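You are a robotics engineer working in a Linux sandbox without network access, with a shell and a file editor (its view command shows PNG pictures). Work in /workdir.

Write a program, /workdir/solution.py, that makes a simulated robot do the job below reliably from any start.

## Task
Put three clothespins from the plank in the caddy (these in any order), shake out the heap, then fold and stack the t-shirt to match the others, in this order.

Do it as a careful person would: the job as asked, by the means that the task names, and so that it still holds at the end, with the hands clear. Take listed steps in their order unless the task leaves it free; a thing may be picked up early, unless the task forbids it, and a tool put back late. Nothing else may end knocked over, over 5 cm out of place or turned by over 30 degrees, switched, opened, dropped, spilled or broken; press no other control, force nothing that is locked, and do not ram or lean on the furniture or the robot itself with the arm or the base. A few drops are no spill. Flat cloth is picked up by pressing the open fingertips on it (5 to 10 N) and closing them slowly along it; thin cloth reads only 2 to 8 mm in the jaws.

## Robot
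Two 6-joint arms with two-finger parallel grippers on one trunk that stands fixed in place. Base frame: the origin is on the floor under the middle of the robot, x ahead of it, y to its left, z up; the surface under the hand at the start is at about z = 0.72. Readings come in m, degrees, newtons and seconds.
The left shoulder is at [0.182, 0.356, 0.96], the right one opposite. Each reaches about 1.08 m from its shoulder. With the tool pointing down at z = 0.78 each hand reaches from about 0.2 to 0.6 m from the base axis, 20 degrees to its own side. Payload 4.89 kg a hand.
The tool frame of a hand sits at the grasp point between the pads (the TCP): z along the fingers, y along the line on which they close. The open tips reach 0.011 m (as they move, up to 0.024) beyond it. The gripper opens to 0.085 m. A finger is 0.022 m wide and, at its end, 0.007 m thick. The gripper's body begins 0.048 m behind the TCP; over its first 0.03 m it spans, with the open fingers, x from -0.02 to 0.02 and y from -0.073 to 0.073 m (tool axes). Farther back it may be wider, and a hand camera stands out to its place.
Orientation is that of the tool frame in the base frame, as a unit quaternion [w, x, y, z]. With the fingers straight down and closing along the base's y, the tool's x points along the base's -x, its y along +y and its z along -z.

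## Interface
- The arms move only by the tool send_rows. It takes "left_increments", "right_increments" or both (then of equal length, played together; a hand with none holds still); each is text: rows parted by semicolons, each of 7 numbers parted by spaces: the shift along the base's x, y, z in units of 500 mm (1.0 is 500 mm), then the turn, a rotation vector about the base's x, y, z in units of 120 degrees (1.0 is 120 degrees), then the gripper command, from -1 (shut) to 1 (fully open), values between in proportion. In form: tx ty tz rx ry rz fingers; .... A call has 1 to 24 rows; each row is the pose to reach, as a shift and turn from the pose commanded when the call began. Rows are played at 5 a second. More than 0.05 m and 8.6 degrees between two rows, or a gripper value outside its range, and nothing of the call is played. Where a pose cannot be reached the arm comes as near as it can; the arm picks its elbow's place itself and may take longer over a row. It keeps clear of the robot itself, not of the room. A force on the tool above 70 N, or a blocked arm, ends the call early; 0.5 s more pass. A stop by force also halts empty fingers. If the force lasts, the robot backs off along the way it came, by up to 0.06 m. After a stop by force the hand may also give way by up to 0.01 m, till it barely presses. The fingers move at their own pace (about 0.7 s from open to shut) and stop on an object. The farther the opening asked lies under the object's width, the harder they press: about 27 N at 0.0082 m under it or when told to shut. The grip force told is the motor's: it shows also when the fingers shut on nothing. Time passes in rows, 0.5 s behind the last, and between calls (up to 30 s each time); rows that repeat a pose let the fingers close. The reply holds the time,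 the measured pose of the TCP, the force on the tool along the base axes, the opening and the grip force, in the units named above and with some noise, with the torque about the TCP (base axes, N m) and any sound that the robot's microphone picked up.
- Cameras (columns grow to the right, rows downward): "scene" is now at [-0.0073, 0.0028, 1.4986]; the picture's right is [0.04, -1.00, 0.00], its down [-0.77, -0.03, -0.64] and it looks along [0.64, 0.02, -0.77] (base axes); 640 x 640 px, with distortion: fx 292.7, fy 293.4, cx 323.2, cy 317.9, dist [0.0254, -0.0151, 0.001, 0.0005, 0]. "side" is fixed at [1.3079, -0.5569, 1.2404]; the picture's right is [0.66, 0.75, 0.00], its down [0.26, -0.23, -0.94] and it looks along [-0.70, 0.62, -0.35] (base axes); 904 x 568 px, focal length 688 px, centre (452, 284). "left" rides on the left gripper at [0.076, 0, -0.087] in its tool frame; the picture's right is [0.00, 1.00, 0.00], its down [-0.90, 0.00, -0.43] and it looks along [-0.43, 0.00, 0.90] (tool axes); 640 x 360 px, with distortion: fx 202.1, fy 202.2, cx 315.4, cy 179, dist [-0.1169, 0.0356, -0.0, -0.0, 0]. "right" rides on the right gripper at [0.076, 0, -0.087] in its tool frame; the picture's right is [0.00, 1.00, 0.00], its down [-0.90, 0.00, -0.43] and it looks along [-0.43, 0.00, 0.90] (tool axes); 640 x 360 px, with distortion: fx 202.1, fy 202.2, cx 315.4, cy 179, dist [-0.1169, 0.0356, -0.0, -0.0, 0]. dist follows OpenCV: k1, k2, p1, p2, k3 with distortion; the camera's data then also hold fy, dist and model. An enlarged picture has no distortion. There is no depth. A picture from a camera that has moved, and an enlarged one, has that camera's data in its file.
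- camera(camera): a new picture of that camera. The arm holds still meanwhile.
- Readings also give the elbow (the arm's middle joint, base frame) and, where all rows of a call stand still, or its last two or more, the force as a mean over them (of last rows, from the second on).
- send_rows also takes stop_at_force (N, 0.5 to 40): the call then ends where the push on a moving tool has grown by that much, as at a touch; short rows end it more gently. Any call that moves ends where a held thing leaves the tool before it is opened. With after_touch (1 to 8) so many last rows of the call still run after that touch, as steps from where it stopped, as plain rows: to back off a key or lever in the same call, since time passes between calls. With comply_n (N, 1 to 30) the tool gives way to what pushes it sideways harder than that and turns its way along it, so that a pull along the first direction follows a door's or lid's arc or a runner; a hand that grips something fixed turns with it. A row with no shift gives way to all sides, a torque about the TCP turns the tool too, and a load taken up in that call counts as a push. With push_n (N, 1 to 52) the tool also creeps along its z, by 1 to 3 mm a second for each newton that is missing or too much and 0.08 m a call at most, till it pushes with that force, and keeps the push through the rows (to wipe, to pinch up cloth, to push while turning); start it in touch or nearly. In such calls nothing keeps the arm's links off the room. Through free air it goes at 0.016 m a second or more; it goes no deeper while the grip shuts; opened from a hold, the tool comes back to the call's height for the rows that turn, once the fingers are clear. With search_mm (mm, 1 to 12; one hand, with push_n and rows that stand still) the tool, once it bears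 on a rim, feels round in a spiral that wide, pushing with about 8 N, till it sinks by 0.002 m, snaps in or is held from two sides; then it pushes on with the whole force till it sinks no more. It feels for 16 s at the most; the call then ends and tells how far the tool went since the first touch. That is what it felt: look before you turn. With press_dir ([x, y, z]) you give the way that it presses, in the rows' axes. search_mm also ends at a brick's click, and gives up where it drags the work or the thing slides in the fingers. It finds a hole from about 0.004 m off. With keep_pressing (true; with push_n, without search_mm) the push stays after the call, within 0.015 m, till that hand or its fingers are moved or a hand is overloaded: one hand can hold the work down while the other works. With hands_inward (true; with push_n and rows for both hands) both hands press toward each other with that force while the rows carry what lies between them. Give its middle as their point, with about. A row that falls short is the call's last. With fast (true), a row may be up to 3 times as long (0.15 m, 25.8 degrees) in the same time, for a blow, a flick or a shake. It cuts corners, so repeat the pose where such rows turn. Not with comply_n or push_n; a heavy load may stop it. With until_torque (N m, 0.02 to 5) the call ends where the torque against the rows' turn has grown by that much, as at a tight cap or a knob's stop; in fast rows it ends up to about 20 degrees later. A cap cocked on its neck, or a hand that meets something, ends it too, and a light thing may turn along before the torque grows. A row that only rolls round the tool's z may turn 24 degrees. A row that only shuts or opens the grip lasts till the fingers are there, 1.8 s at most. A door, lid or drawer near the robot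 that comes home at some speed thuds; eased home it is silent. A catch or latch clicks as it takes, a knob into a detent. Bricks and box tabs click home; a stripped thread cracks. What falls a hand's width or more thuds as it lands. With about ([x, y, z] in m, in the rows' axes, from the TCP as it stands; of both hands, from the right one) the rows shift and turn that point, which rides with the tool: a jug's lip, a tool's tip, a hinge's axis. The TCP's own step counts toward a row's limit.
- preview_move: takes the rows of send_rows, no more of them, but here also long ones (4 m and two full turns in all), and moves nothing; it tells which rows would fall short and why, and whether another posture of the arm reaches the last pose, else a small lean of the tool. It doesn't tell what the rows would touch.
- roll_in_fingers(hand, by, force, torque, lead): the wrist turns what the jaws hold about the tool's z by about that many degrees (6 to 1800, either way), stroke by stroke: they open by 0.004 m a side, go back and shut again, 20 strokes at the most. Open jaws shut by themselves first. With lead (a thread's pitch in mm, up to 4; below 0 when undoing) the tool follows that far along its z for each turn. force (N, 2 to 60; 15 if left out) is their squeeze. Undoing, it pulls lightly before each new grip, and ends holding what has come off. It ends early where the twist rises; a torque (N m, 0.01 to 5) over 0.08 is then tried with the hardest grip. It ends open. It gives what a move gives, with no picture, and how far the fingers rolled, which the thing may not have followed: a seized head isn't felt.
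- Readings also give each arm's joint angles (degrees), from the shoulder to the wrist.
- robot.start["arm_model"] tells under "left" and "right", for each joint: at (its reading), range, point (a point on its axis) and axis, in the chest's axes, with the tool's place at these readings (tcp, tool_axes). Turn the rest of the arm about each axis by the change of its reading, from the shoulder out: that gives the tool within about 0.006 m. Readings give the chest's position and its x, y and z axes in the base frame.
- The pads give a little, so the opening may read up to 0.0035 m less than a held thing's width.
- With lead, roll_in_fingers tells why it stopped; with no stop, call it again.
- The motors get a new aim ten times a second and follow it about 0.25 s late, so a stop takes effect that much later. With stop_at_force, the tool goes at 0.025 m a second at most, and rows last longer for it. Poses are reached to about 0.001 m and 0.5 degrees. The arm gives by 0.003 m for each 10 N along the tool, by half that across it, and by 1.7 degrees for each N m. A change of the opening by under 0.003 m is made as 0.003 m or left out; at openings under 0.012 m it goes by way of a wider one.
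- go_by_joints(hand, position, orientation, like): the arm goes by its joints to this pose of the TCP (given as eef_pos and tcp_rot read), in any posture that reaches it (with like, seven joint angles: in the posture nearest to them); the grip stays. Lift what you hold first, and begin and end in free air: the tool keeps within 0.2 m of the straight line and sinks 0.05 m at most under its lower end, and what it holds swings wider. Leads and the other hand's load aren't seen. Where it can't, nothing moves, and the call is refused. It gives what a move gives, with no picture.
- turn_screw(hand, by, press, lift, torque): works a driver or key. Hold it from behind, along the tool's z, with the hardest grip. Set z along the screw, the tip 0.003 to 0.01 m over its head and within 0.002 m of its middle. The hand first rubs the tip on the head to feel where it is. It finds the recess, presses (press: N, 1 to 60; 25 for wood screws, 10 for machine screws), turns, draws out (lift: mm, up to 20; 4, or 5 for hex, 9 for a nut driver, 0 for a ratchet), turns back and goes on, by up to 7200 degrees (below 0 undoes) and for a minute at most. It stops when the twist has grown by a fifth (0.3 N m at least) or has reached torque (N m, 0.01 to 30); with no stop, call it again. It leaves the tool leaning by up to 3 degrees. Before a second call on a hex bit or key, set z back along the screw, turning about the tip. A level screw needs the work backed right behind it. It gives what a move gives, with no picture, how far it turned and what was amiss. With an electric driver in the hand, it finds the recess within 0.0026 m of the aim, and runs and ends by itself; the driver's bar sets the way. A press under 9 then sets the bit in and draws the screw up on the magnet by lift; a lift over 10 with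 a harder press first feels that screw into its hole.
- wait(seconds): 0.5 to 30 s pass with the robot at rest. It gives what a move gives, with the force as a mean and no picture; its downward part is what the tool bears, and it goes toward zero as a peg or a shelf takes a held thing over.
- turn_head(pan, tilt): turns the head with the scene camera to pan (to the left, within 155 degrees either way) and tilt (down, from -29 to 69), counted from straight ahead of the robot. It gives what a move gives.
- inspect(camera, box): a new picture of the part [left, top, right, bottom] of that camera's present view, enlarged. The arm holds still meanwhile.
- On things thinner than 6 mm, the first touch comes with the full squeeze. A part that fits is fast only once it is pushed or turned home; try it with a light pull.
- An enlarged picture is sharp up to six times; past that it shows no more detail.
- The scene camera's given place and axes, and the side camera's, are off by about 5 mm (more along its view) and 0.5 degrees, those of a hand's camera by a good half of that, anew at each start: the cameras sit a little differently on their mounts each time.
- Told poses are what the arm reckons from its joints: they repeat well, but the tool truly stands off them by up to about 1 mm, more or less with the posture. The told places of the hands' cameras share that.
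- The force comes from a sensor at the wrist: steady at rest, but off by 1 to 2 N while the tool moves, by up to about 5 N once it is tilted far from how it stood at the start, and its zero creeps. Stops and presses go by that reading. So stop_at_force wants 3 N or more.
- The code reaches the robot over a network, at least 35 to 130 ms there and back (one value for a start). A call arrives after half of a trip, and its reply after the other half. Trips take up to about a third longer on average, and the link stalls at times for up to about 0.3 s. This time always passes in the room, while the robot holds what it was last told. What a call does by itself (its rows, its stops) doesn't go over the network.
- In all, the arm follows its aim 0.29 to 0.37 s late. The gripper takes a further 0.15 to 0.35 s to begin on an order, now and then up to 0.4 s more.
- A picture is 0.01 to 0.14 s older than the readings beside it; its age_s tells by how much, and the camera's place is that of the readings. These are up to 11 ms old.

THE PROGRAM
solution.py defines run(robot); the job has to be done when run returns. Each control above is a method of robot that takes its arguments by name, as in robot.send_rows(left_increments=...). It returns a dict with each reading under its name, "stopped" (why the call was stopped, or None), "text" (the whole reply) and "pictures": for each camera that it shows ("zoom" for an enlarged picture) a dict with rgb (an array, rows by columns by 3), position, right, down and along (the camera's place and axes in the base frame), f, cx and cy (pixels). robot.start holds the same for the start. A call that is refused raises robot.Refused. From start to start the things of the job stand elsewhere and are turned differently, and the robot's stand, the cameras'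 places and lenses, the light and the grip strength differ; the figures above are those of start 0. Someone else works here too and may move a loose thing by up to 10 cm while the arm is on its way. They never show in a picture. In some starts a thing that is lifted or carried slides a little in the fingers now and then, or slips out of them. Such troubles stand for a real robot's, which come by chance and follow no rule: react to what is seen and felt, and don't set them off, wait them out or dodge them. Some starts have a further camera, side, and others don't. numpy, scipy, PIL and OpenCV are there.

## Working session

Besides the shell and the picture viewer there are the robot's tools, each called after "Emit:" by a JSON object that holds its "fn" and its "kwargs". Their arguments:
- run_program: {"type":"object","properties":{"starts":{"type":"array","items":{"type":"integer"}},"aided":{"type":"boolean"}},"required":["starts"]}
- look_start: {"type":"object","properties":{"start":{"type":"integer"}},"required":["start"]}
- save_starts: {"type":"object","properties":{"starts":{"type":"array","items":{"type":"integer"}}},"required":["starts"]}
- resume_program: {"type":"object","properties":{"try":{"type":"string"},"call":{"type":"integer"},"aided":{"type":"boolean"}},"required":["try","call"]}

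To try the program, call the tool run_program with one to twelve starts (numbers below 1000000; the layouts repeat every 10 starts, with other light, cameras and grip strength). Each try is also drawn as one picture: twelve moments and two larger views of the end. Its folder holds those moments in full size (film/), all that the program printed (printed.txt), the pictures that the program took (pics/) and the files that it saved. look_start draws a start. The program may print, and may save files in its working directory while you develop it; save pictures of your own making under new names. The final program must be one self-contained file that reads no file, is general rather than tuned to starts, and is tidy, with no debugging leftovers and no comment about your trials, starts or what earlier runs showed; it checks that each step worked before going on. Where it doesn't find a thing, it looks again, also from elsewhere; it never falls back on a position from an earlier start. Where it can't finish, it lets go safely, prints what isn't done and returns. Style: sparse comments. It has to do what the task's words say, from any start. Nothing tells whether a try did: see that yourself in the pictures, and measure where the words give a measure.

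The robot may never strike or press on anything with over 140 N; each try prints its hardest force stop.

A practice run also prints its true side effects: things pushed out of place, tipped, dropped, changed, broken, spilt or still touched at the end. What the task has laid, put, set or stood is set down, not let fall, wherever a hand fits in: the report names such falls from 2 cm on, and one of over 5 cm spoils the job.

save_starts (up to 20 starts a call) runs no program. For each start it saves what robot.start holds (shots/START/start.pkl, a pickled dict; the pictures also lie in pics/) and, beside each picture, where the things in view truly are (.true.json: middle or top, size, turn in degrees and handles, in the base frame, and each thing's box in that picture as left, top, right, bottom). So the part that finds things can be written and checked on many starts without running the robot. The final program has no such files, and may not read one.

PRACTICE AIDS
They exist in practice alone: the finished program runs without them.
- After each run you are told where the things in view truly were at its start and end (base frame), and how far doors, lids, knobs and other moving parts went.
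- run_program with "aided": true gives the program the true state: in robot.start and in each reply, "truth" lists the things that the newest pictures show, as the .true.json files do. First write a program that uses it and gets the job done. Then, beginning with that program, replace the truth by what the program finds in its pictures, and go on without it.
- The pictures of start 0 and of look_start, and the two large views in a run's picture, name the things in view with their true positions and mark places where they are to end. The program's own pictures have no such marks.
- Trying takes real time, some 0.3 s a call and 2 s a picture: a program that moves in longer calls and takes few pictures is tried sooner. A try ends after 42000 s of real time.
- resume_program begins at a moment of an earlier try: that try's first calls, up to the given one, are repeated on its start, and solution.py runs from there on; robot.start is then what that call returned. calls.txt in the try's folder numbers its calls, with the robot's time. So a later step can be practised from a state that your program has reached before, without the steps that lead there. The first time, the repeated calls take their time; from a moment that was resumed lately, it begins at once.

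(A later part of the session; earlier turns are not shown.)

```bash
cd /workdir && cat src/d_pins.py; cat /tmp/b2.py; cat /tmp/fit.py; cat src/layouts.py; ls; ls tries 2>/dev/null | tail
```

```text
def pin_templates(cell, side=(0.0, 0.0)):
    """A pin lying flat and one on its edge: dark in its gaps, round it and on the side that the camera sees."""
    cells = square_cells(0.063, cell)
    top = inward(PIN, cells) + 0.0005
    flank = np.max([inward(PIN, cells - share * np.array(side)) for share in (0.5, 1)], 0) > 0
    ahead, aside = cells[..., 0], np.abs(cells[..., 1])
    gaps = (aside < 0.2 * (-0.01 - ahead)) | (aside + 0.7 * np.abs(ahead - 0.023) < 0.003)
    shadow = np.where(top < 0, np.maximum(flank, 0.8 * over(1 + top / 0.009)), 0)
    near, templates = top > -0.016, []
    for dark in (np.maximum(shadow, 0.8 * gaps * (top > 0)), shadow):
        centred = near * (dark - dark[near].mean())
        templates.append(np.float32(centred / over(centred).sum()))
    return templates


def darkness(colours, cell):
    grey = cv2.GaussianBlur(colours[..., :2].mean(-1), (0, 0), 0.5)
    usual = cv2.medianBlur(grey.astype(np.uint8), int(0.05 / cell) | 1) + 1.0
    return np.clip(1 - grey / usual, -0.05, 0.25)


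def pin_shadows(scene, grid, pictures, z):
    """Darkness on the bare wood, as a mean of the pictures that see it."""
    total, count = 0, 0
    for picture in pictures:
        colours = grid.warp(picture, z)
        hidden = (redness(colours) > 0.6) | (blueness(colours) > 0.5) | (colours[..., 0] < 0.6 * np.percentile(colours[..., 0], 85))
        clear = ~morph(morph(hidden, cv2.MORPH_OPEN, 0.025 / grid.cell), cv2.MORPH_DILATE, 0.02 / grid.cell)
        total, count = total + darkness(colours, grid.cell) * clear, count + clear
    wood = (scene.table.distance(grid.xy) < -0.012) & (scene.board.distance(grid.xy) > 0.025) & (scene.caddy.distance(grid.xy) > 0.008)
    return total / np.maximum(count, 1) * wood * np.where(np.abs(scene.plank.distance(grid.xy) - 0.002) < 0.004, 0.5, 1)


def find_pins(scene, pictures, area, most):
    """What looks most like pins in the area, the clearest first."""
    grid = Grid(area, 0.002, 0.06)
    dark, (flat, on_edge) = pin_shadows(scene, grid, pictures, TABLE_Z + 0.022), pin_templates(grid.cell)
    bias, pins = -9.0 * (area.distance(grid.xy) > 0), []
    for _ in range(most):
        pin, score = max(grid.match([(dark, flat)], np.arange(0, 360, 10), bias),
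                         grid.match([(dark, on_edge)], np.arange(0, 180, 10), bias), key=lambda found: found[1])
        if score < 0.045:
            break
        pins.append(Box(pin.centre, pin.yaw, *np.ptp(PIN, axis=0)))
        dark[pins[-1].distance(grid.xy) < 0.01] = 0
    return pins


def on_plank(scene, pin):
    return scene.plank.distance(pin.at(np.linspace(-0.036, 0.036, 7))).min() < -0.002


def fit_pin(scene, picture, pin):
    """A pin's exact place in a close picture, and how sure that is."""
    raised = 1 if scene.plank.distance(pin.centre) < 0 else 0.65 * on_plank(scene, pin)
    top = TABLE_Z + PIN_HEIGHT + raised * (PLANK_Z - TABLE_Z)
    camera = np.array(picture['position'])
    side = pin.local(camera[:2]) * PIN_HEIGHT / (camera[2] - top)
    grid = Grid(around(pin.centre, 0.085), 0.001)
    dark, bias = pin_shadows(scene, grid, [picture], top), -9.0 * (norm(grid.xy - pin.centre) > 0.02)
    found, score = max((grid.match([(dark, template)], pin.yaw + turn + np.arange(-12, 13, 3), bias)
                        for turn, sign in ((0, 1), (180, -1)) for template in pin_templates(grid.cell, sign * side)),
                       key=lambda fit: fit[1])
    return Box(found.centre, found.yaw, pin.length, pin.width), score


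class Pins:
    """Gathers the pins into the caddy, and moves the caddy."""

    def __init__(self, rig, scene):
        self.rig, self.scene, self.hand = rig, scene, scene.inner
        self.loose, self.lane_yaw = [], None

    def search(self, wide):
        """Looks over the plank and round it; a wide search has other views and takes in more of the table."""
        scene, hand = self.scene, self.hand
        spots = [(-0.24, 0.0), (0.0, 0.0), (0.17, 0.0)] if wide < 2 else list(itertools.product((-0.3, -0.05, 0.17), (0.2, -0.1)))
        yaw, pictures = 0 if wide == 1 else 90 * SIDE[hand], []
        for x, y in spots:
            xy = np.array([np.clip(scene.plank.centre[0] + x, scene.near + 0.1, scene.near + 0.72), scene.plank.centre[1] + scene.side * y])
            pictures.append(scene.look(hand, xy, 0.4, yaw, box=CLEAR_VIEW))
        plank, score = find_plank(pictures[1:2] if wide < 2 else pictures[2:4], around(scene.plank.centre, 0.12))
        if score > 0.35:
            scene.plank = plank
        area = Box((scene.table.centre[0], scene.plank.centre[1]), 0.0, scene.table.length, 0.9 if wide == 2 else 0.56)
        self.loose = find_pins(scene, pictures, area, 5 + wide)

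    def grip_for(self, pin):
        """The hand's pose for a pin, and how far along the hand's x the pin's middle will then lie."""
        scene, hand = self.scene, self.hand
        flip, skew, pitch, roll, shift, offset = combinations(
            (0, 180), (0, 15, -15, 30, -30, 45, -45), (0, 12, 22, 30, 36, -12, -22, -32, -42, -50, -57), (0, 10, -10),
            (0, 0.012, -0.012, 0.022, -0.022), (0, 0.005, -0.005))
        yaw = natural_yaw(hand, pin.yaw + flip + skew, pin.centre)
        grip = Box(pin.at(shift), yaw)
        grip.centre = grip.at(0, offset)
        gap = (pin.width + 0.022 * np.abs(sine(skew))) / sine(90 - skew) + 0.022
        fingers = np.array([grip.at(ahead, side * (gap / 2 + out)) for ahead in (-0.011, 0.011) for side in (1, -1) for out in (0, 0.008)])
        room = scene.plank.distance(fingers).min(0)
        cost = 0.6 * np.abs(skew) + 0.5 * np.abs(pitch) + 2 * np.abs(roll) + 500 * np.abs(shift) + 800 * np.abs(offset)
        if on_plank(scene, pin):
            level = np.where((room > 0.006) & (scene.plank.distance(pin.centre) > 0), TABLE_Z + 0.007, PLANK_Z)
        else:
            level, cost = TABLE_Z, cost + 5000 * over(0.007 - room)
        for other in [scene.board, scene.caddy] + [p for p in self.loose if norm(p.centre - pin.centre) > 0.018]:
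            cost += 3000 * over(0.006 - other.distance(fingers).min(0))
        z = level + 0.001 + 0.011 * np.abs(sine(pitch)) + (gap / 2 + 0.007) * np.abs(sine(roll)) / 2
        poses = to(grip.centre, z, yaw, grip.along * pitch[:, None] + grip.across * roll[:, None], gap)
        best = (cost + scene.clash(hand, poses)).argmin()
        return poses[best], -shift[best] * np.sign(toward(yaw[best]) @ pin.along)

    def draw_clear(self, pin):
        """Draws a pin that lies too close to something away from it, with the fingertips on its top."""
        rig, scene, hand = self.rig, self.scene, self.hand
        ends = pin.centre + 0.02 * toward(np.arange(0, 360, 30))
        room = [thing.distance(ends) for thing in (scene.plank, scene.board, scene.caddy)] + [-scene.table.distance(ends) - 0.03]
        end = ends[np.min(room, 0).argmax()]
        rig.move(*rig.travel(hand, to(pin.centre, TABLE_Z + 0.04, gap=0), TABLE_Z + 0.05))
        if not rig.move({hand: to(z=TABLE_Z + 0.008), 'pace': 0.008}, touch=3):
            return pin
        rig.move({hand: to(), 'rows': 3}, {hand: to(end), 'pace': 0.004}, press=4)
        return Box(end, pin.yaw, pin.length, pin.width)

    def pick(self, pin):
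        """Looks close and takes the pin; gives where its middle is in the hand, or None."""
        rig, scene, hand = self.rig, self.scene, self.hand
        for aside in (0, 0.003, -0.003):
            picture = scene.look(hand, pin.centre, 0.24, box=CLEAR_VIEW)
            pin, score = fit_pin(scene, picture, pin)
            if score < 0.095:
                return None
            pose, middle = self.grip_for(pin)
            pose[:2] += aside * toward(pose[3] + 90)
            above = pose.copy()
            above[2] += 0.03
            rig.move(*rig.travel(hand, above))
            touched = rig.move({hand: pose, 'pace': 0.01}, touch=4)
            blocked = touched and rig.pose[hand][2] > pose[2] + 0.006
            if not blocked:
                rig.move({hand: to(z=max(pose[2], rig.pose[hand][2] + 0.003 * touched), gap=pose[6])},
                         {hand: to(gap=0.022)}, {hand: to(gap=0), 'rows': 3})
                if 0.009 < rig.gap(hand) < 0.026:
                    return middle
            rig.move({hand: to(gap=pose[6])}, {hand: to(z=above[2]), 'pace': FINE})
            if blocked and score > 0.12 and scene.plank.distance(pin.centre) > 0.004:
                pin = self.draw_clear(pin)
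        return None

    def place(self, middle, lane):
        """Sets the held pin down on the caddy's floor."""
        rig, scene, hand = self.rig, self.scene, self.hand
        pitch = rig.pose[hand][4:6] @ toward(rig.pose[hand][3])
        for attempt in range(3):
            if self.lane_yaw is None:
                self.lane_yaw = scene.caddy.yaw
                self.lane_yaw += 90 * (abs(wrap(self.lane_yaw - heading(scene.caddy.centre - AXIS[hand]), 180)) > 45)
            caddy = scene.see_caddy(yaw=rig.nearest_yaw(hand, self.lane_yaw, scene.caddy.centre), gap=0)
            if not rig.holds(hand):
                raise Trouble('the pin has slipped')
            self.lane_yaw += wrap(caddy.yaw - self.lane_yaw, 90)
            yaw, lean = rig.nearest_yaw(hand, self.lane_yaw, caddy.centre), np.clip(pitch, -28, 28)
            xy = Box(caddy.centre, self.lane_yaw).at(0, lane * (1 - attempt / 2)) - middle * toward(yaw)
            floor = TABLE_Z + 0.005 + 0.011 * abs(sine(lean))
            rig.move(*rig.travel(hand, to(xy, CADDY_Z + 0.03, yaw, lean * toward(yaw))))
            rig.move({hand: to(z=floor), 'pace': 0.01}, touch=4)
            if rig.pose[hand][2] < floor + 0.028:
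                break
        rig.move({hand: to(gap=0.029), 'rows': 3}, {hand: to(z=CADDY_Z + 0.04), 'pace': 0.015})

    def count(self):
        """How many pins the caddy holds, by the wood that shows in it."""
        caddy = self.scene.see_caddy()
        grid = Grid(Box(caddy.centre, caddy.yaw, 0.15, 0.15), 0.001)
        colours = grid.warp(self.rig.picture(self.hand, CLEAR_VIEW), TABLE_Z + 0.02)
        wood = blobs(ratio(colours, 0, 2) > 0.05, 150)
        return int(round(sum(part.sum() for part in wood if caddy.distance(grid.xy[part]).max() < 0.002) / 1400))

    def gather(self, inside=0):
        rig, hand, searches = self.rig, self.hand, 0
        while inside < 3:
            if not self.loose:
                if searches == 6:
                    raise Trouble('only %d pins are in the caddy' % inside)
                self.search(searches % 3)
                searches += 1
                continue
            try:
                middle = self.pick(self.loose.pop(0))
                if middle is None:
                    continue
                self.place(middle, (0.027, -0.027, 0)[inside])
            except Trouble:
                rig.move({hand: to(gap=0.04)})
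                self.loose = []
            inside = self.count()
        self.loose = []

    def way_for_caddy(self, start, end):
        """A point to pass on the way that keeps the caddy clear of the pile, the pins and the table's edge."""
        scene = self.scene
        via = Grid(scene.table, 0.03).xy.reshape(-1, 2)
        share = np.linspace(0.15, 1, 8)[:, None, None]
        path = np.concatenate([start + share * (via - start), end + share * (via - end)])
        cost = norm(via - start) + norm(via - end) + 20 * over(scene.table.distance(path) + 0.08).sum(0)
        cost += 20 * over(0.29 - reach(self.hand, path)).sum(0) + 20 * over(0.11 - scene.pile.distance(path)).sum(0)
        for pin in self.loose:
            cost += (10 if on_plank(scene, pin) else 1) * over(0.1 - pin.distance(path)).sum(0)
        return via[cost.argmin()]

    def move_caddy(self, end, pace):
        """Carries the caddy by a wall, just off the table and without turning it."""
        rig, scene, hand = self.rig, self.scene, self.hand
        for _ in range(5):
            caddy = scene.see_caddy()
            if norm(caddy.centre - end) < 0.02:
                return
            wall, flip = combinations(caddy.yaw + np.arange(0, 360, 90), (90, -90))
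            offset = 0.0655 * toward(wall)
            yaw = natural_yaw(hand, wall + flip, caddy.centre + offset)
            poses, ends = (to(xy + offset, CADDY_Z - 0.018, yaw, (0, 0), 0.04) for xy in (caddy.centre, end))
            cost = scene.clash(hand, poses, caddy=0) + scene.clash(hand, ends, caddy=0)
            for thing in self.loose + [scene.plank, scene.pile]:
                cost += 500 * over(0.05 - thing.distance(poses[:, :2]))
            pose, offset = poses[cost.argmin()], offset[cost.argmin()]
            try:
                rig.move(*rig.travel(hand, to(pose[:2], CADDY_Z + 0.025, pose[3], (0, 0), 0.04)))
                if not rig.move({hand: pose, 'pace': 0.01}, touch=4):
                    rig.move({hand: to(gap=0.014), 'rows': 2}, {hand: to(gap=0), 'rows': 4})
                if rig.holds(hand):
                    rig.move({hand: to(z=pose[2] + 0.024), 'pace': 0.01},
                             {hand: to(self.way_for_caddy(caddy.centre, end) + offset), 'pace': pace}, {hand: to(end + offset), 'pace': pace})
                    rig.move({hand: to(z=pose[2] - 0.012), 'pace': 0.005}, touch=3)
            except Trouble:
                pass
            scene.caddy = Box(rig.pose[hand][:2] - offset, caddy.yaw, caddy.length, caddy.width)
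            rig.move({hand: to(gap=0.03), 'rows': 3}, {hand: to(z=CADDY_Z + 0.04), 'pace': 0.015})
        raise Trouble('the caddy does not get to its place')

    def parking_place(self, work):
        """A place for the caddy at the pile's end of the table, out of the way of the pile's place of work."""
        scene = self.scene
        xy = np.vstack([Grid(scene.table, 0.02).xy.reshape(-1, 2), scene.caddy.centre])
        span = reach(self.hand, xy)
        way = norm(xy - scene.caddy.centre)
        cost = scene.side * xy[:, 1] + 0.1 * way + 0.15 * (way > 0)
        cost += 10 * (over(scene.table.distance(xy) + 0.105) + over(0.19 - scene.bench.distance(xy)) + over(0.33 - span) + over(span - 0.88))
        for thing, room in [(scene.board, 0.12), (scene.plank, 0.11), (work, 0.135)] + [(pin, 0.13) for pin in self.loose]:
            cost += 10 * over(room - thing.distance(xy))
        return xy[cost.argmin()]


import sys; sys.path.insert(0,'/workdir')
from t4 import *
ims=[]; rng=np.random.default_rng(int(sys.argv[1]))
for k in map(int,sys.argv[2:] or range(10)):
    S=known(k); t0=time.time(); P=Pile(None,S); W=P.work; N=Pins(None,S)
    S.caddy=Box(N.parking_place(W),S.caddy.yaw,.135,.135)
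    print(k,'work',W.centre,W.yaw,'effort %.0f'%P.effort(W),'over %.3f'%P.overhang(W.centre),'%.1fs'%(time.time()-t0))
    true=[S.pile]
    def see_pile(z=0): S.pile=Box(true[0].centre+rng.normal(0,.002,2),true[0].yaw+rng.normal(0,.5),.354,.278); return S.pile
    S.see_pile=see_pile
    def act(top):
        def f(xy,way,length,*a):
            p=true[0]; c=p.local(xy); sh=(.7 if top else 1.25)*rng.uniform(.75,1.3); w=toward(way)
            for i in range(10): p=slide(p,c,w,length/10,sh)
            true[0]=p=Box(p.centre+rng.normal(0,.05*length,2),p.yaw,p.length,p.width); box(p,(180,180,255))
            cv2.arrowedLine(im,tuple(map(int,px(xy))),tuple(map(int,px(xy+length*w))),(0,160,0) if top else (255,0,0),2)
            log.append('%s%.2f(R%.2f)'%('T' if top else 'e',length,reach(S.inner,xy-.045*w*(1-top)))); return True
        return f
    P.drag,P.push=act(1),act(0)
    for fn,aim in ((P.draw_out,W),(lambda:(setattr(P,"loaded",True),P.push_home()),P.home)):
        im,px,box=canvas(S); box(aim,(0,0,255),2); log=[]; t0=time.time()
        try: fn()
        except Trouble as e: log.append(str(e))
        print('   ',' '.join(log),'stray %.3f'%stray(true[0],aim),'%.1fs'%(time.time()-t0)); ims.append(im)
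mont(ims,'v/m.jpg',4,300)
exec(open('/workdir/an.py').read())
D=[]
for d in sorted(glob.glob('runs/017_*')+glob.glob('runs/02[0-9]_*')):
    run=d[5:]; 
    if not os.path.exists(d+'/log.txt'): continue
    ev=events(run); last=None; cur=None; loaded=0; k=int(run.split('start')[1])
    for n,l in ev:
        if l.startswith('> push_home'): loaded=1
        if l.startswith('> draw_out'): loaded=0
        if l.startswith(('> push (','> drag (')):
            cur=[l[2:6],list(map(float,re.findall(r'-?\d+\.\d*',l)[:4]))]
        if l.startswith(('< push False','< drag False','! push')): cur=None
        if l.startswith('< see_pile'):
            b=pbox(l)
            if cur: D.append((run,k,cur[0],loaded,last,cur[1],b)); cur=None
            last=b
import pickle; pickle.dump([(r,k,t,ld,(*a.centre,a.yaw),v,(*b.centre,b.yaw)) for r,k,t,ld,a,v,b in D],open('/tmp/strokes.pkl','wb'))
rows=[]
for run,k,t,ld,a,v,b in D:
    xy,way,L=np.array(v[:2]),v[2],v[3]; c=a.local(xy); rel=wrap(way-a.yaw)
    edge='top' if t=='drag' else {0:'collar',1:'right',2:'fold',3:'left'}[int(round(rel/90))%4]
    end=b.local(xy+L*toward(way)); pred=a
    for i in range(10): pred=slide(pred,c,toward(way),L/10,.7 if t=='drag' else 1.25)
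    rows.append((edge,'%s ld%d c(%.2f %.2f) skew %3.0f L%.3f end(%.3f %.3f) turn %5.1f pred %5.1f err %s'%(run[1:3]+'_%d'%k,ld,*c,wrap(rel,90),L,*end,wrap(b.yaw-a.yaw),pred.yaw-a.yaw,b.centre-pred.centre)))
if len(sys.argv)>1:
  for e in sys.argv[1:]:
    print(e); print('\n'.join(r for x,r in rows if x==e))
print(len(rows))
# heap, near, end, caddy, plank, pile
LAYOUTS={0:((.668,-.204),.31,-.39,(.521,.262,-140),(.85,.435,0),(.933,.692,4)),1:((.589,-.317),.21,-.5,(.489,.235,23),(.759,.293,-1),(.838,.592,0)),
2:((.626,-.714),.25,-.85,(.59,-.027,172),(.766,-.028,0),(.851,.253,4)),3:((.785,.112),.255,.31,(.655,-.36,-108),(.545,-.52,0),(.508,-.81,183)),
4:((.687,-.353),.3,-.5,(.762,.195,64),(.86,.295,-4),(.925,.583,1)),5:((.586,-.268),.3,-.46,(.701,.299,126),(.85,.375,0),(.93,.63,0)),
6:((.784,.017),.26,.2,(.835,-.808,100),(.581,-.614,1),(.474,-.88,181)),7:((.627,-.486),.26,-.65,(.48,.06,-13),(.81,.16,5),(.84,.44,7)),
8:((.693,-.237),.31,-.39,(.458,.45,-15),(.834,.417,-6),(.917,.71,1)),9:((.596,-.39),.22,-.5,(.617,.219,-69),(.764,.318,-7),(.812,.601,8))}
__pycache__
an.py
dbg.sh
ld.py
lib.py
mk.sh
mock.py
mock2.py
mock3.py
mock4.py
mont.py
old
oldbase.py
orth.py
pics
runs
shots
solution.py
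src
start0
t4.py
v
```

```bash
cd /workdir && python3 /tmp/fit.py collar fold left right | cut -c1-150; cat an.py | head -60; cat t4.py
```

```text
collar
17_20 ld1 c(-0.16 0.05) skew   0 L0.180 end(-0.191 0.050) turn -46.4 pred -14.7 err [ 0.037 -0.088]
17_22 ld1 c(-0.16 -0.05) skew   0 L0.120 end(-0.188 -0.052) turn  10.4 pred   9.0 err [0.026 0.011]
17_22 ld1 c(-0.16 0.05) skew -20 L0.020 end(-0.187 0.058) turn   0.2 pred   0.2 err [ 0.028 -0.006]
17_23 ld0 c(-0.16 0.11) skew   0 L0.140 end(-0.182 0.110) turn -21.3 pred -19.4 err [-0.016  0.011]
17_23 ld0 c(-0.16 0.05) skew  -0 L0.160 end(-0.192 0.048) turn -17.7 pred -12.6 err [0.012 0.028]
17_23 ld1 c(-0.16 -0.00) skew  20 L0.068 end(-0.186 -0.008) turn  -4.6 pred  -5.3 err [-0.024 -0.014]
17_23 ld1 c(-0.16 -0.11) skew  20 L0.016 end(-0.172 -0.115) turn   1.4 pred   0.8 err [-0.01  -0.008]
17_24 ld1 c(-0.16 0.11) skew  -0 L0.180 end(-0.164 0.117) turn -34.0 pred -26.1 err [ 0.002 -0.031]
17_24 ld1 c(-0.16 -0.11) skew  20 L0.076 end(-0.156 -0.113) turn   3.9 pred   4.4 err [-0.003  0.001]
17_25 ld1 c(-0.16 0.05) skew   0 L0.180 end(-0.186 0.049) turn -37.4 pred -14.5 err [ 0.041 -0.054]
17_26 ld0 c(-0.16 0.11) skew -20 L0.180 end(-0.169 0.115) turn -16.4 pred -12.2 err [0.016 0.008]
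17_26 ld1 c(-0.16 0.11) skew  20 L0.050 end(-0.183 0.104) turn -12.0 pred  -8.7 err [-0.017  0.004]
17_27 ld0 c(-0.16 -0.05) skew  -0 L0.035 end(-0.192 -0.050) turn   3.2 pred   2.2 err [0.017 0.027]
17_27 ld1 c(-0.16 0.11) skew   0 L0.140 end(-0.173 0.113) turn -28.0 pred -19.3 err [ 0.009 -0.028]
17_28 ld1 c(-0.16 0.11) skew   0 L0.180 end(-0.172 0.110) turn  11.8 pred -26.0 err [-0.024  0.133]
17_29 ld1 c(-0.16 0.11) skew   0 L0.140 end(-0.186 0.110) turn -26.5 pred -19.5 err [ 0.022 -0.01 ]
17_29 ld1 c(-0.16 -0.05) skew  -0 L0.100 end(-0.193 -0.052) turn   9.4 pred   7.2 err [0.019 0.026]
17_36 ld0 c(-0.16 0.11) skew   0 L0.180 end(-0.176 0.117) turn -31.0 pred -26.1 err [0.02 0.01]
17_36 ld0 c(-0.16 -0.00) skew  20 L0.042 end(-0.191 -0.014) turn  -5.3 pred  -3.1 err [-0.007  0.031]
20_21 ld1 c(-0.16 0.05) skew   0 L0.140 end(-0.184 0.050) turn  -9.9 pred -10.6 err [0.018 0.016]
20_21 ld1 c(-0.16 -0.11) skew -20 L0.014 end(-0.179 -0.102) turn   6.4 pred   2.4 err [0.012 0.003]
20_30 ld1 c(-0.16 0.00) skew  20 L0.140 end(-0.188 -0.004) turn -16.1 pred -12.3 err [0.028 0.011]
20_30 ld1 c(-0.16 0.00) skew  20 L0.140 end(-0.186 -0.009) turn -13.2 pred -12.3 err [0.023 0.015]
20_31 ld1 c(-0.16 0.05) skew  -0 L0.140 end(-0.182 0.051) turn  -9.9 pred -10.6 err [0.018 0.014]
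20_33 ld0 c(-0.16 -0.11) skew  -0 L0.053 end(-0.176 -0.109) turn   8.6 pred   6.6 err [-0.01   0.008]
20_33 ld1 c(-0.16 -0.11) skew  20 L0.120 end(-0.173 -0.111) turn -10.8 pred   7.6 err [-0.042  0.058]
20_35 ld0 c(-0.16 -0.11) skew -20 L0.080 end(-0.180 -0.111) turn  17.5 pred  14.3 err [0.01  0.015]
20_35 ld1 c(-0.16 0.11) skew   0 L0.140 end(-0.185 0.105) turn -31.0 pred -19.5 err [ 0.02  -0.022]
20_35 ld1 c(-0.16 0.05) skew  -0 L0.140 end(-0.188 0.050) turn -11.4 pred -10.5 err [0.027 0.006]
20_38 ld1 c(-0.16 0.00) skew  20 L0.140 end(-0.188 -0.007) turn  -5.6 pred -12.2 err [0.004 0.039]
20_38 ld1 c(-0.16 0.05) skew  -0 L0.140 end(-0.186 0.048) turn -10.7 pred -10.8 err [0.021 0.016]
20_42 ld0 c(-0.16 -0.11) skew -20 L0.080 end(-0.177 -0.112) turn  18.2 pred  14.3 err [0.001 0.016]
20_42 ld0 c(-0.16 -0.11) skew -20 L0.087 end(-0.182 -0.107) turn  22.8 pred  15.6 err [-0.013  0.015]
20_42 ld1 c(-0.16 0.11) skew  20 L0.080 end(-0.195 0.096) turn -19.7 pred -14.3 err [0.018 0.018]
20_46 ld0 c(-0.16 0.11) skew   0 L0.140 end(-0.182 0.109) turn -25.0 pred -19.4 err [0.011 0.017]
20_46 ld0 c(-0.16 0.11) skew  20 L0.032 end(-0.185 0.102) turn -11.8 pred  -5.5 err [0.006 0.016]
20_46 ld1 c(-0.16 0.11) skew  -0 L0.024 end(-0.186 0.109) turn  -6.0 pred  -2.9 err [-0.02   0.007]
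fold
17_20 ld0 c(0.18 0.11) skew  -0 L0.160 end(0.184 0.108) turn  21.9 pred  21.0 err [-0.004 -0.003]
17_23 ld0 c(0.18 0.11) skew -20 L0.026 end(0.186 0.106) turn   6.3 pred   4.2 err [ 0.003 -0.004]
17_23 ld1 c(0.18 -0.00) skew  20 L0.081 end(0.175 0.000) turn  -5.3 pred  -6.5 err [-0.003  0.004]
17_24 ld0 c(0.18 0.11) skew  -0 L0.129 end(0.188 0.103) turn  18.5 pred  16.3 err [-0.002 -0.005]
17_25 ld0 c(0.18 0.00) skew   0 L0.131 end(0.183 -0.002) turn   0.8 pred   0.0 err [-0.003 -0.004]
17_26 ld1 c(0.18 0.00) skew -20 L0.048 end(0.169 0.001) turn   3.5 pred   3.6 err [-0.009 -0.   ]
17_27 ld0 c(0.18 0.11) skew   0 L0.178 end(0.182 0.108) turn  24.3 pred  23.9 err [-0.003 -0.002]
17_28 ld0 c(0.18 0.11) skew  -0 L0.180 end(0.178 0.105) turn  18.3 pred  24.2 err [-0.023  0.012]
17_29 ld0 c(0.18 0.11) skew  -0 L0.180 end(0.182 0.109) turn  23.6 pred  24.2 err [-0.006 -0.002]
17_29 ld0 c(0.18 0.11) skew -20 L0.083 end(0.188 0.106) turn  15.8 pred  14.2 err [-0.003 -0.006]
17_32 ld0 c(0.18 -0.00) skew  20 L0.119 end(0.185 -0.002) turn -11.9 pred -10.1 err [0.006 0.008]
17_36 ld1 c(0.18 0.00) skew -20 L0.180 end(0.171 0.001) turn  -2.6 pred  16.9 err [-0.059  0.001]
17_36 ld1 c(0.18 0.11) skew   0 L0.180 end(0.196 0.103) turn  38.6 pred  24.2 err [0.032 0.026]
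20_21 ld0 c(0.18 0.11) skew  -0 L0.140 end(0.186 0.105) turn  19.4 pred  17.8 err [-0.003 -0.003]
20_21 ld0 c(0.18 -0.05) skew   0 L0.038 end(0.185 -0.049) turn  -2.4 pred  -2.3 err [-0.004 -0.006]
20_30 ld0 c(0.18 0.11) skew  20 L0.140 end(0.187 0.104) turn   9.9 pred   7.2 err [-0.002 -0.004]
20_30 ld0 c(0.18 -0.05) skew -20 L0.024 end(0.188 -0.051) turn   0.3 pred   0.4 err [-0.008 -0.006]
20_33 ld1 c(0.18 0.05) skew -20 L0.031 end(0.189 0.044) turn   7.5 pred   3.9 err [0.008 0.006]
20_35 ld0 c(0.18 0.05) skew  20 L0.140 end(0.181 0.050) turn  -1.7 pred  -2.8 err [-0.    -0.004]
20_38 ld0 c(0.18 0.11) skew  -0 L0.140 end(0.184 0.105) turn  19.4 pred  17.9 err [-0.002 -0.003]
20_38 ld0 c(0.18 -0.00) skew  20 L0.039 end(0.186 0.004) turn  -3.7 pred  -2.9 err [-0.004 -0.007]
20_46 ld1 c(0.18 -0.05) skew -20 L0.032 end(0.174 -0.048) turn   0.4 pred   0.5 err [-0.005  0.001]
left
17_20 ld0 c(-0.00 0.14) skew -20 L0.160 end(0.004 0.153) turn   6.6 pred  14.1 err [-0.02  -0.018]
17_20 ld0 c(-0.12 0.14) skew   0 L0.120 end(-0.113 0.155) turn  25.7 pred  18.6 err [0.008 0.007]
17_23 ld0 c(0.14 0.14) skew -20 L0.180 end(0.115 0.143) turn -32.8 pred -20.3 err [-0.013 -0.021]
17_23 ld0 c(0.00 0.14) skew  20 L0.140 end(0.001 0.145) turn -21.2 pred -11.9 err [ 0.015 -0.02 ]
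17_24 ld0 c(0.00 0.14) skew -20 L0.180 end(0.003 0.147) turn  23.4 pred  16.1 err [ 0.017 -0.002]
17_25 ld0 c(-0.00 0.14) skew -20 L0.180 end(0.001 0.150) turn  21.2 pred  16.3 err [ 0.014 -0.006]
17_26 ld0 c(0.07 0.14) skew   0 L0.180 end(0.072 0.138) turn -29.0 pred -21.1 err [ 0.007 -0.023]
17_26 ld0 c(0.07 0.14) skew  -0 L0.078 end(0.071 0.138) turn  -5.8 pred  -8.1 err [0.001 0.006]
17_28 ld0 c(0.00 0.14) skew -20 L0.160 end(0.001 0.147) turn  11.9 pred  14.0 err [-0.003 -0.009]
17_28 ld0 c(-0.12 0.14) skew   0 L0.112 end(-0.110 0.152) turn  21.8 pred  17.1 err [ 0.005 -0.   ]
17_32 ld0 c(0.14 0.14) skew   0 L0.180 end(0.135 0.146) turn -35.2 pred -31.0 err [-0.004  0.006]
17_32 ld1 c(-0.06 0.14) skew   0 L0.100 end(-0.054 0.143) turn  14.0 pred   9.3 err [ 0.003 -0.005]
17_36 ld0 c(0.07 0.14) skew   0 L0.180 end(0.069 0.143) turn -32.8 pred -21.1 err [ 0.012 -0.028]
20_21 ld0 c(-0.12 0.14) skew -20 L0.080 end(-0.111 0.159) turn  22.0 pred  15.2 err [ 0.01  -0.001]
20_30 ld0 c(-0.00 0.14) skew -20 L0.140 end(0.005 0.153) turn  17.4 pred  12.0 err [ 0.011 -0.012]
20_30 ld0 c(-0.06 0.14) skew -20 L0.079 end(-0.054 0.153) turn  13.4 pred  12.1 err [ 0.007 -0.011]
20_31 ld0 c(-0.06 0.14) skew -20 L0.080 end(-0.054 0.152) turn  20.3 pred  12.3 err [0.014 0.004]
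20_33 ld0 c(0.14 0.14) skew -20 L0.120 end(0.120 0.142) turn -20.4 pred -12.5 err [-0.008 -0.013]
20_33 ld0 c(0.00 0.14) skew  20 L0.140 end(-0.001 0.150) turn -22.0 pred -12.1 err [ 0.023 -0.011]
20_33 ld0 c(0.00 0.14) skew  20 L0.099 end(-0.006 0.151) turn -13.7 pred  -7.9 err [ 0.014 -0.002]
20_35 ld0 c(0.00 0.14) skew -20 L0.120 end(-0.001 0.142) turn  12.6 pred   9.9 err [0.008 0.003]
20_38 ld0 c(0.00 0.14) skew -20 L0.140 end(0.003 0.151) turn  14.5 pred  11.9 err [ 0.006 -0.01 ]
20_46 ld0 c(0.07 0.14) skew   0 L0.140 end(0.069 0.139) turn -26.1 pred -15.7 err [ 0.011 -0.026]
20_46 ld0 c(-0.12 0.14) skew  20 L0.037 end(-0.107 0.146) turn   8.2 pred   2.9 err [-0.004 -0.001]
right
17_20 ld0 c(0.00 -0.14) skew  20 L0.058 end(0.000 -0.148) turn  -4.0 pred  -4.3 err [-0.008  0.005]
17_20 ld1 c(-0.06 -0.14) skew -20 L0.180 end(-0.056 -0.142) turn  -0.9 pred  -2.6 err [-0.008  0.004]
17_20 ld1 c(-0.06 -0.14) skew -20 L0.100 end(-0.056 -0.141) turn  -7.7 pred  -1.3 err [ 0.012 -0.005]
17_20 ld1 c(0.07 -0.14) skew  -0 L0.058 end(0.071 -0.142) turn   7.2 pred   5.9 err [-0.004  0.002]
17_22 ld1 c(-0.00 -0.14) skew  20 L0.064 end(-0.000 -0.145) turn  -7.3 pred  -4.9 err [0.005 0.006]
17_23 ld1 c(0.14 -0.14) skew   0 L0.180 end(0.133 -0.143) turn  39.7 pred  31.0 err [0.022 0.001]
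17_23 ld1 c(0.07 -0.14) skew   0 L0.180 end(0.066 -0.141) turn  29.8 pred  21.4 err [0.017 0.003]
17_23 ld1 c(0.07 -0.14) skew   0 L0.160 end(0.069 -0.140) turn  27.6 pred  18.5 err [0.019 0.013]
17_24 ld0 c(0.07 -0.14) skew  -0 L0.160 end(0.063 -0.148) turn  26.1 pred  18.5 err [-0.008 -0.009]
17_24 ld0 c(-0.12 -0.14) skew  20 L0.067 end(-0.111 -0.150) turn -13.4 pred -12.7 err [-0.012  0.   ]
17_24 ld1 c(-0.12 -0.14) skew -20 L0.180 end(-0.111 -0.136) turn -25.6 pred -17.3 err [ 0.012 -0.019]
17_25 ld0 c(0.07 -0.14) skew  -0 L0.180 end(0.058 -0.144) turn  35.8 pred  21.2 err [-0.007 -0.027]
17_25 ld1 c(-0.12 -0.14) skew -20 L0.180 end(-0.110 -0.135) turn -23.3 pred -17.1 err [ 0.006 -0.016]
17_25 ld1 c(-0.06 -0.14) skew -20 L0.105 end(-0.051 -0.139) turn  -5.5 pred  -1.5 err [ 0.001 -0.003]
17_25 ld1 c(0.14 -0.14) skew -20 L0.012 end(0.139 -0.141) turn   2.6 pred   2.2 err [0. 0.]
17_26 ld1 c(0.07 -0.14) skew  -0 L0.180 end(0.062 -0.142) turn  32.8 pred  21.3 err [ 0.022 -0.008]
17_26 ld1 c(0.07 -0.14) skew  -0 L0.180 end(0.065 -0.142) turn  27.5 pred  21.3 err [0.011 0.002]
17_26 ld1 c(0.00 -0.14) skew -20 L0.160 end(0.001 -0.143) turn  23.9 pred  14.0 err [ 0.025 -0.   ]
17_27 ld1 c(-0.06 -0.14) skew  20 L0.100 end(-0.059 -0.145) turn -19.5 pred -15.8 err [0.007 0.002]
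17_27 ld1 c(-0.06 -0.14) skew -20 L0.052 end(-0.055 -0.144) turn  -3.5 pred  -0.6 err [0.003 0.002]
17_29 ld1 c(-0.12 -0.14) skew   0 L0.180 end(-0.116 -0.140) turn -33.7 pred -29.3 err [ 0.008 -0.008]
17_32 ld0 c(-0.12 -0.14) skew   0 L0.160 end(-0.113 -0.150) turn -35.3 pred -25.7 err [-0.002 -0.019]
17_32 ld1 c(-0.00 -0.14) skew -20 L0.080 end(0.003 -0.142) turn   9.6 pred   6.2 err [0.001 0.013]
17_36 ld0 c(-0.12 -0.14) skew -20 L0.020 end(-0.121 -0.148) turn  -2.7 pred  -1.5 err [-0.007  0.004]
17_36 ld1 c(-0.00 -0.14) skew -20 L0.140 end(-0.001 -0.144) turn  16.0 pred  11.9 err [ 0.004 -0.009]
20_21 ld1 c(-0.12 -0.14) skew   0 L0.140 end(-0.111 -0.141) turn -28.6 pred -22.1 err [ 0.009 -0.009]
20_21 ld1 c(-0.06 -0.14) skew  20 L0.082 end(-0.059 -0.144) turn -16.7 pred -12.6 err [ 0.009 -0.001]
20_30 ld0 c(0.07 -0.14) skew  20 L0.140 end(0.056 -0.141) turn  10.2 pred   4.2 err [ 0.001 -0.005]
20_30 ld1 c(-0.06 -0.14) skew   0 L0.078 end(-0.057 -0.140) turn -10.3 pred  -7.1 err [ 0.005 -0.001]
20_30 ld1 c(0.00 -0.14) skew  20 L0.055 end(0.001 -0.140) turn  -6.1 pred  -4.1 err [0.005 0.002]
20_31 ld1 c(-0.12 -0.14) skew  -0 L0.140 end(-0.112 -0.141) turn -29.4 pred -22.1 err [ 0.012 -0.011]
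20_31 ld1 c(0.00 -0.14) skew  20 L0.052 end(0.000 -0.142) turn  -5.1 pred  -3.8 err [0.003 0.004]
20_31 ld1 c(-0.12 -0.14) skew  20 L0.016 end(-0.117 -0.141) turn  -4.6 pred  -2.9 err [ 0.001 -0.001]
20_33 ld1 c(0.14 -0.14) skew  -0 L0.140 end(0.130 -0.150) turn  33.5 pred  23.5 err [0.019 0.003]
20_33 ld1 c(-0.06 -0.14) skew -20 L0.140 end(-0.059 -0.148) turn  20.5 pred  -2.2 err [ 0.045 -0.048]
20_35 ld0 c(0.07 -0.14) skew  -0 L0.113 end(0.059 -0.150) turn  21.8 pred  12.2 err [-0.008 -0.011]
20_35 ld1 c(-0.06 -0.14) skew  -0 L0.140 end(-0.050 -0.146) turn -33.9 pred -13.9 err [ 0.038 -0.015]
20_35 ld1 c(0.07 -0.14) skew  20 L0.084 end(0.065 -0.148) turn   5.4 pred   2.3 err [-0.002  0.006]
20_38 ld0 c(0.14 -0.14) skew  -0 L0.100 end(0.131 -0.141) turn  18.4 pred  16.2 err [ 0.004 -0.001]
20_38 ld1 c(-0.12 -0.14) skew   0 L0.100 end(-0.113 -0.142) turn -19.8 pred -15.1 err [ 0.006 -0.005]
20_38 ld1 c(-0.06 -0.14) skew  20 L0.076 end(-0.057 -0.144) turn -15.2 pred -11.6 err [0.007 0.001]
20_46 ld0 c(0.14 -0.14) skew  -0 L0.027 end(0.138 -0.149) turn   6.9 pred   4.1 err [-0.002 -0.005]
20_46 ld1 c(0.14 -0.14) skew   0 L0.140 end(0.123 -0.154) turn  35.1 pred  23.4 err [0.018 0.002]
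20_46 ld1 c(0.14 -0.14) skew  20 L0.140 end(0.120 -0.146) turn  22.5 pred  14.9 err [0.001 0.011]
20_46 ld1 c(-0.06 -0.14) skew -20 L0.100 end(-0.059 -0.142) turn  -1.7 pred  -1.5 err [ 0.001 -0.003]
20_46 ld1 c(0.07 -0.14) skew -20 L0.080 end(0.065 -0.150) turn  17.9 pred  13.0 err [ 0.008 -0.005]
149
import sys,re,glob,os; sys.path.insert(0,'/workdir')
from t4 import *
def events(run):
    """(call number, text) for each log line"""
    n=0; out=[]
    for l in open(f'/workdir/runs/{run}/log.txt').read().split('\n'):
        m=re.match(r'  \[(\d+) ',l)
        if m: n=int(m[1])
        out.append((n,l))
    return out
def picn(run,n):
    calls=[m for m,l in events(run) if re.match(r'  \[\d+ (came|insp)',l)]; files=[f for f in sorted(glob.glob(f'/workdir/runs/{run}/pics/*.png')) if '/000_' not in f]
    return pic(files[calls.index(n)])
def pbox(l):
    m=re.search(r'Box\(\[ *(\S+) +(\S+?) *\] (\S+) (\S+) (\S+?)\)',l); v=list(map(float,m.groups())); return Box(v[:2],*v[2:])
def ortho(p,B,z,L=.52,W=.46,cell=.001):
    g=Grid(Box(B.centre,B.yaw,L,W),cell); im=g.warp(p,z).astype(np.uint8)[...,::-1].copy()
    def px(xy): return np.round((g.box.local(np.array(xy))+[L/2,W/2])/cell)[...,::-1].astype(np.int32)
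    return im,px
def label(im,t): cv2.putText(im,t,(5,22),0,.7,(255,0,0),2); return im
def overviews(run):
    ev=events(run); out=[]; tag='start'
    for i,(n,l) in enumerate(ev):
        m=re.match(r'> (hang_up|spread|fold_across|draw_out|put_down|stack)',l)
        if m: tag=m[1]
        if l.startswith('< overview'):
            ns=[m for m,t in ev[:i] if ' came ' in t][-2:]; out.append((tag,[picn(run,m) for m in ns],ev[i+2][1]))
    return out
def table_of(run): return [pbox(l) for n,l in events(run) if l.startswith('= find_table')][-1]
import sys,time; sys.path.insert(0,'/workdir')
from ld import *
M=mod('a_rig.py','b_see.py','c_scene.py','d_pins.py','e_line.py','f_pile.py','g_shirt.py'); globals().update({k:v for k,v in vars(M).items() if k[0]!='_'})
np.set_printoptions(precision=3,suppress=True,linewidth=200)
L=mod('layouts.py').LAYOUTS
def known(k):
    h,n,e,c,p,q=L[k]; S=Scene.__new__(Scene); S.table=Box((n+.415,e-np.sign(e)*.645),0.,.83,1.29); S.caddy=Box(c[:2],c[2],.135,.135); S.plank=Box(p[:2],p[2],.32,.15); S.pile=Box(q[:2],q[2],.354,.278)
    S.inner='left' if S.pile.centre[1]>S.table.centre[1] else 'right'; S.outer,S.side=OTHER[S.inner],-SIDE[S.inner]; S.near=n; S.end=e
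    S.bench=Box(S.table.at(0,-S.side*(.645+.53)),0.,2.,1.); S.board=Box(S.pile.at(-.008),S.pile.yaw,.37,.3); return S
def canvas(S):
    im=np.full((330,460,3),255,np.uint8); c=S.table.centre[1]
    def px(p): p=np.array(p); return np.round(np.stack([230-(p[...,1]-c)*280,340-p[...,0]*280-20],-1)).astype(np.int32)
    def box(B,col,t=1):
        cv2.polylines(im,[px(B.rim()[[0,1,3,2]])],True,col,t)
        if B.length>.35 and B.length<.7: cv2.circle(im,tuple(map(int,px(B.at(-B.length/2+.03)))),4,col,1)
    for B,col in ((S.table,(0,0,0)),(S.plank,(0,180,200)),(S.board,(60,90,120)),(S.caddy,(255,150,150))): box(B,col)
    for h in HANDS: cv2.circle(im,tuple(map(int,px(AXIS[h]))),20,(100,100,100),1)
    return im,px,box
if __name__=='__main__':
  ims=[]
  for k in range(10):
    S=known(k); P=Pile(None,S); t0=time.time(); W=P.work_place(); N=Pins(None,S); pins={}
    for t in ('high_s','midz0','midz1'):
        for q in pk('013_start%d'%k,t)[1]:
            if q['name']=='clothespin': pins[tuple(q['centre'])]=q
    N.loose=[Box(q['centre'][:2],q['yaw'],.08,.018) for q in pins.values()]
    park=N.parking_place(W); via=N.way_for_caddy(S.caddy.centre,park); im,px,box=canvas(S); box(W,(0,0,255),2)
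    cv2.polylines(im,[px([S.caddy.centre,via,park])],False,(255,0,0),1); S.caddy=Box(park,S.caddy.yaw,.135,.135); box(S.caddy,(255,0,0))
    print(k,'work',W.centre,W.yaw,'cost %.1f'%P.work_cost(W),'park',park,'%.1fs'%(time.time()-t0))
    for p in N.loose:
        box(p,(0,100,0)); g,m=N.grip_for(p); print('     pin',p.centre,p.yaw,'R%.2f'%reach(S.inner,p.centre),g,m,'clash %.1f'%S.clash(S.inner,g))
    ims.append(im)
  mont(ims,'v/m.jpg',4,330)
```

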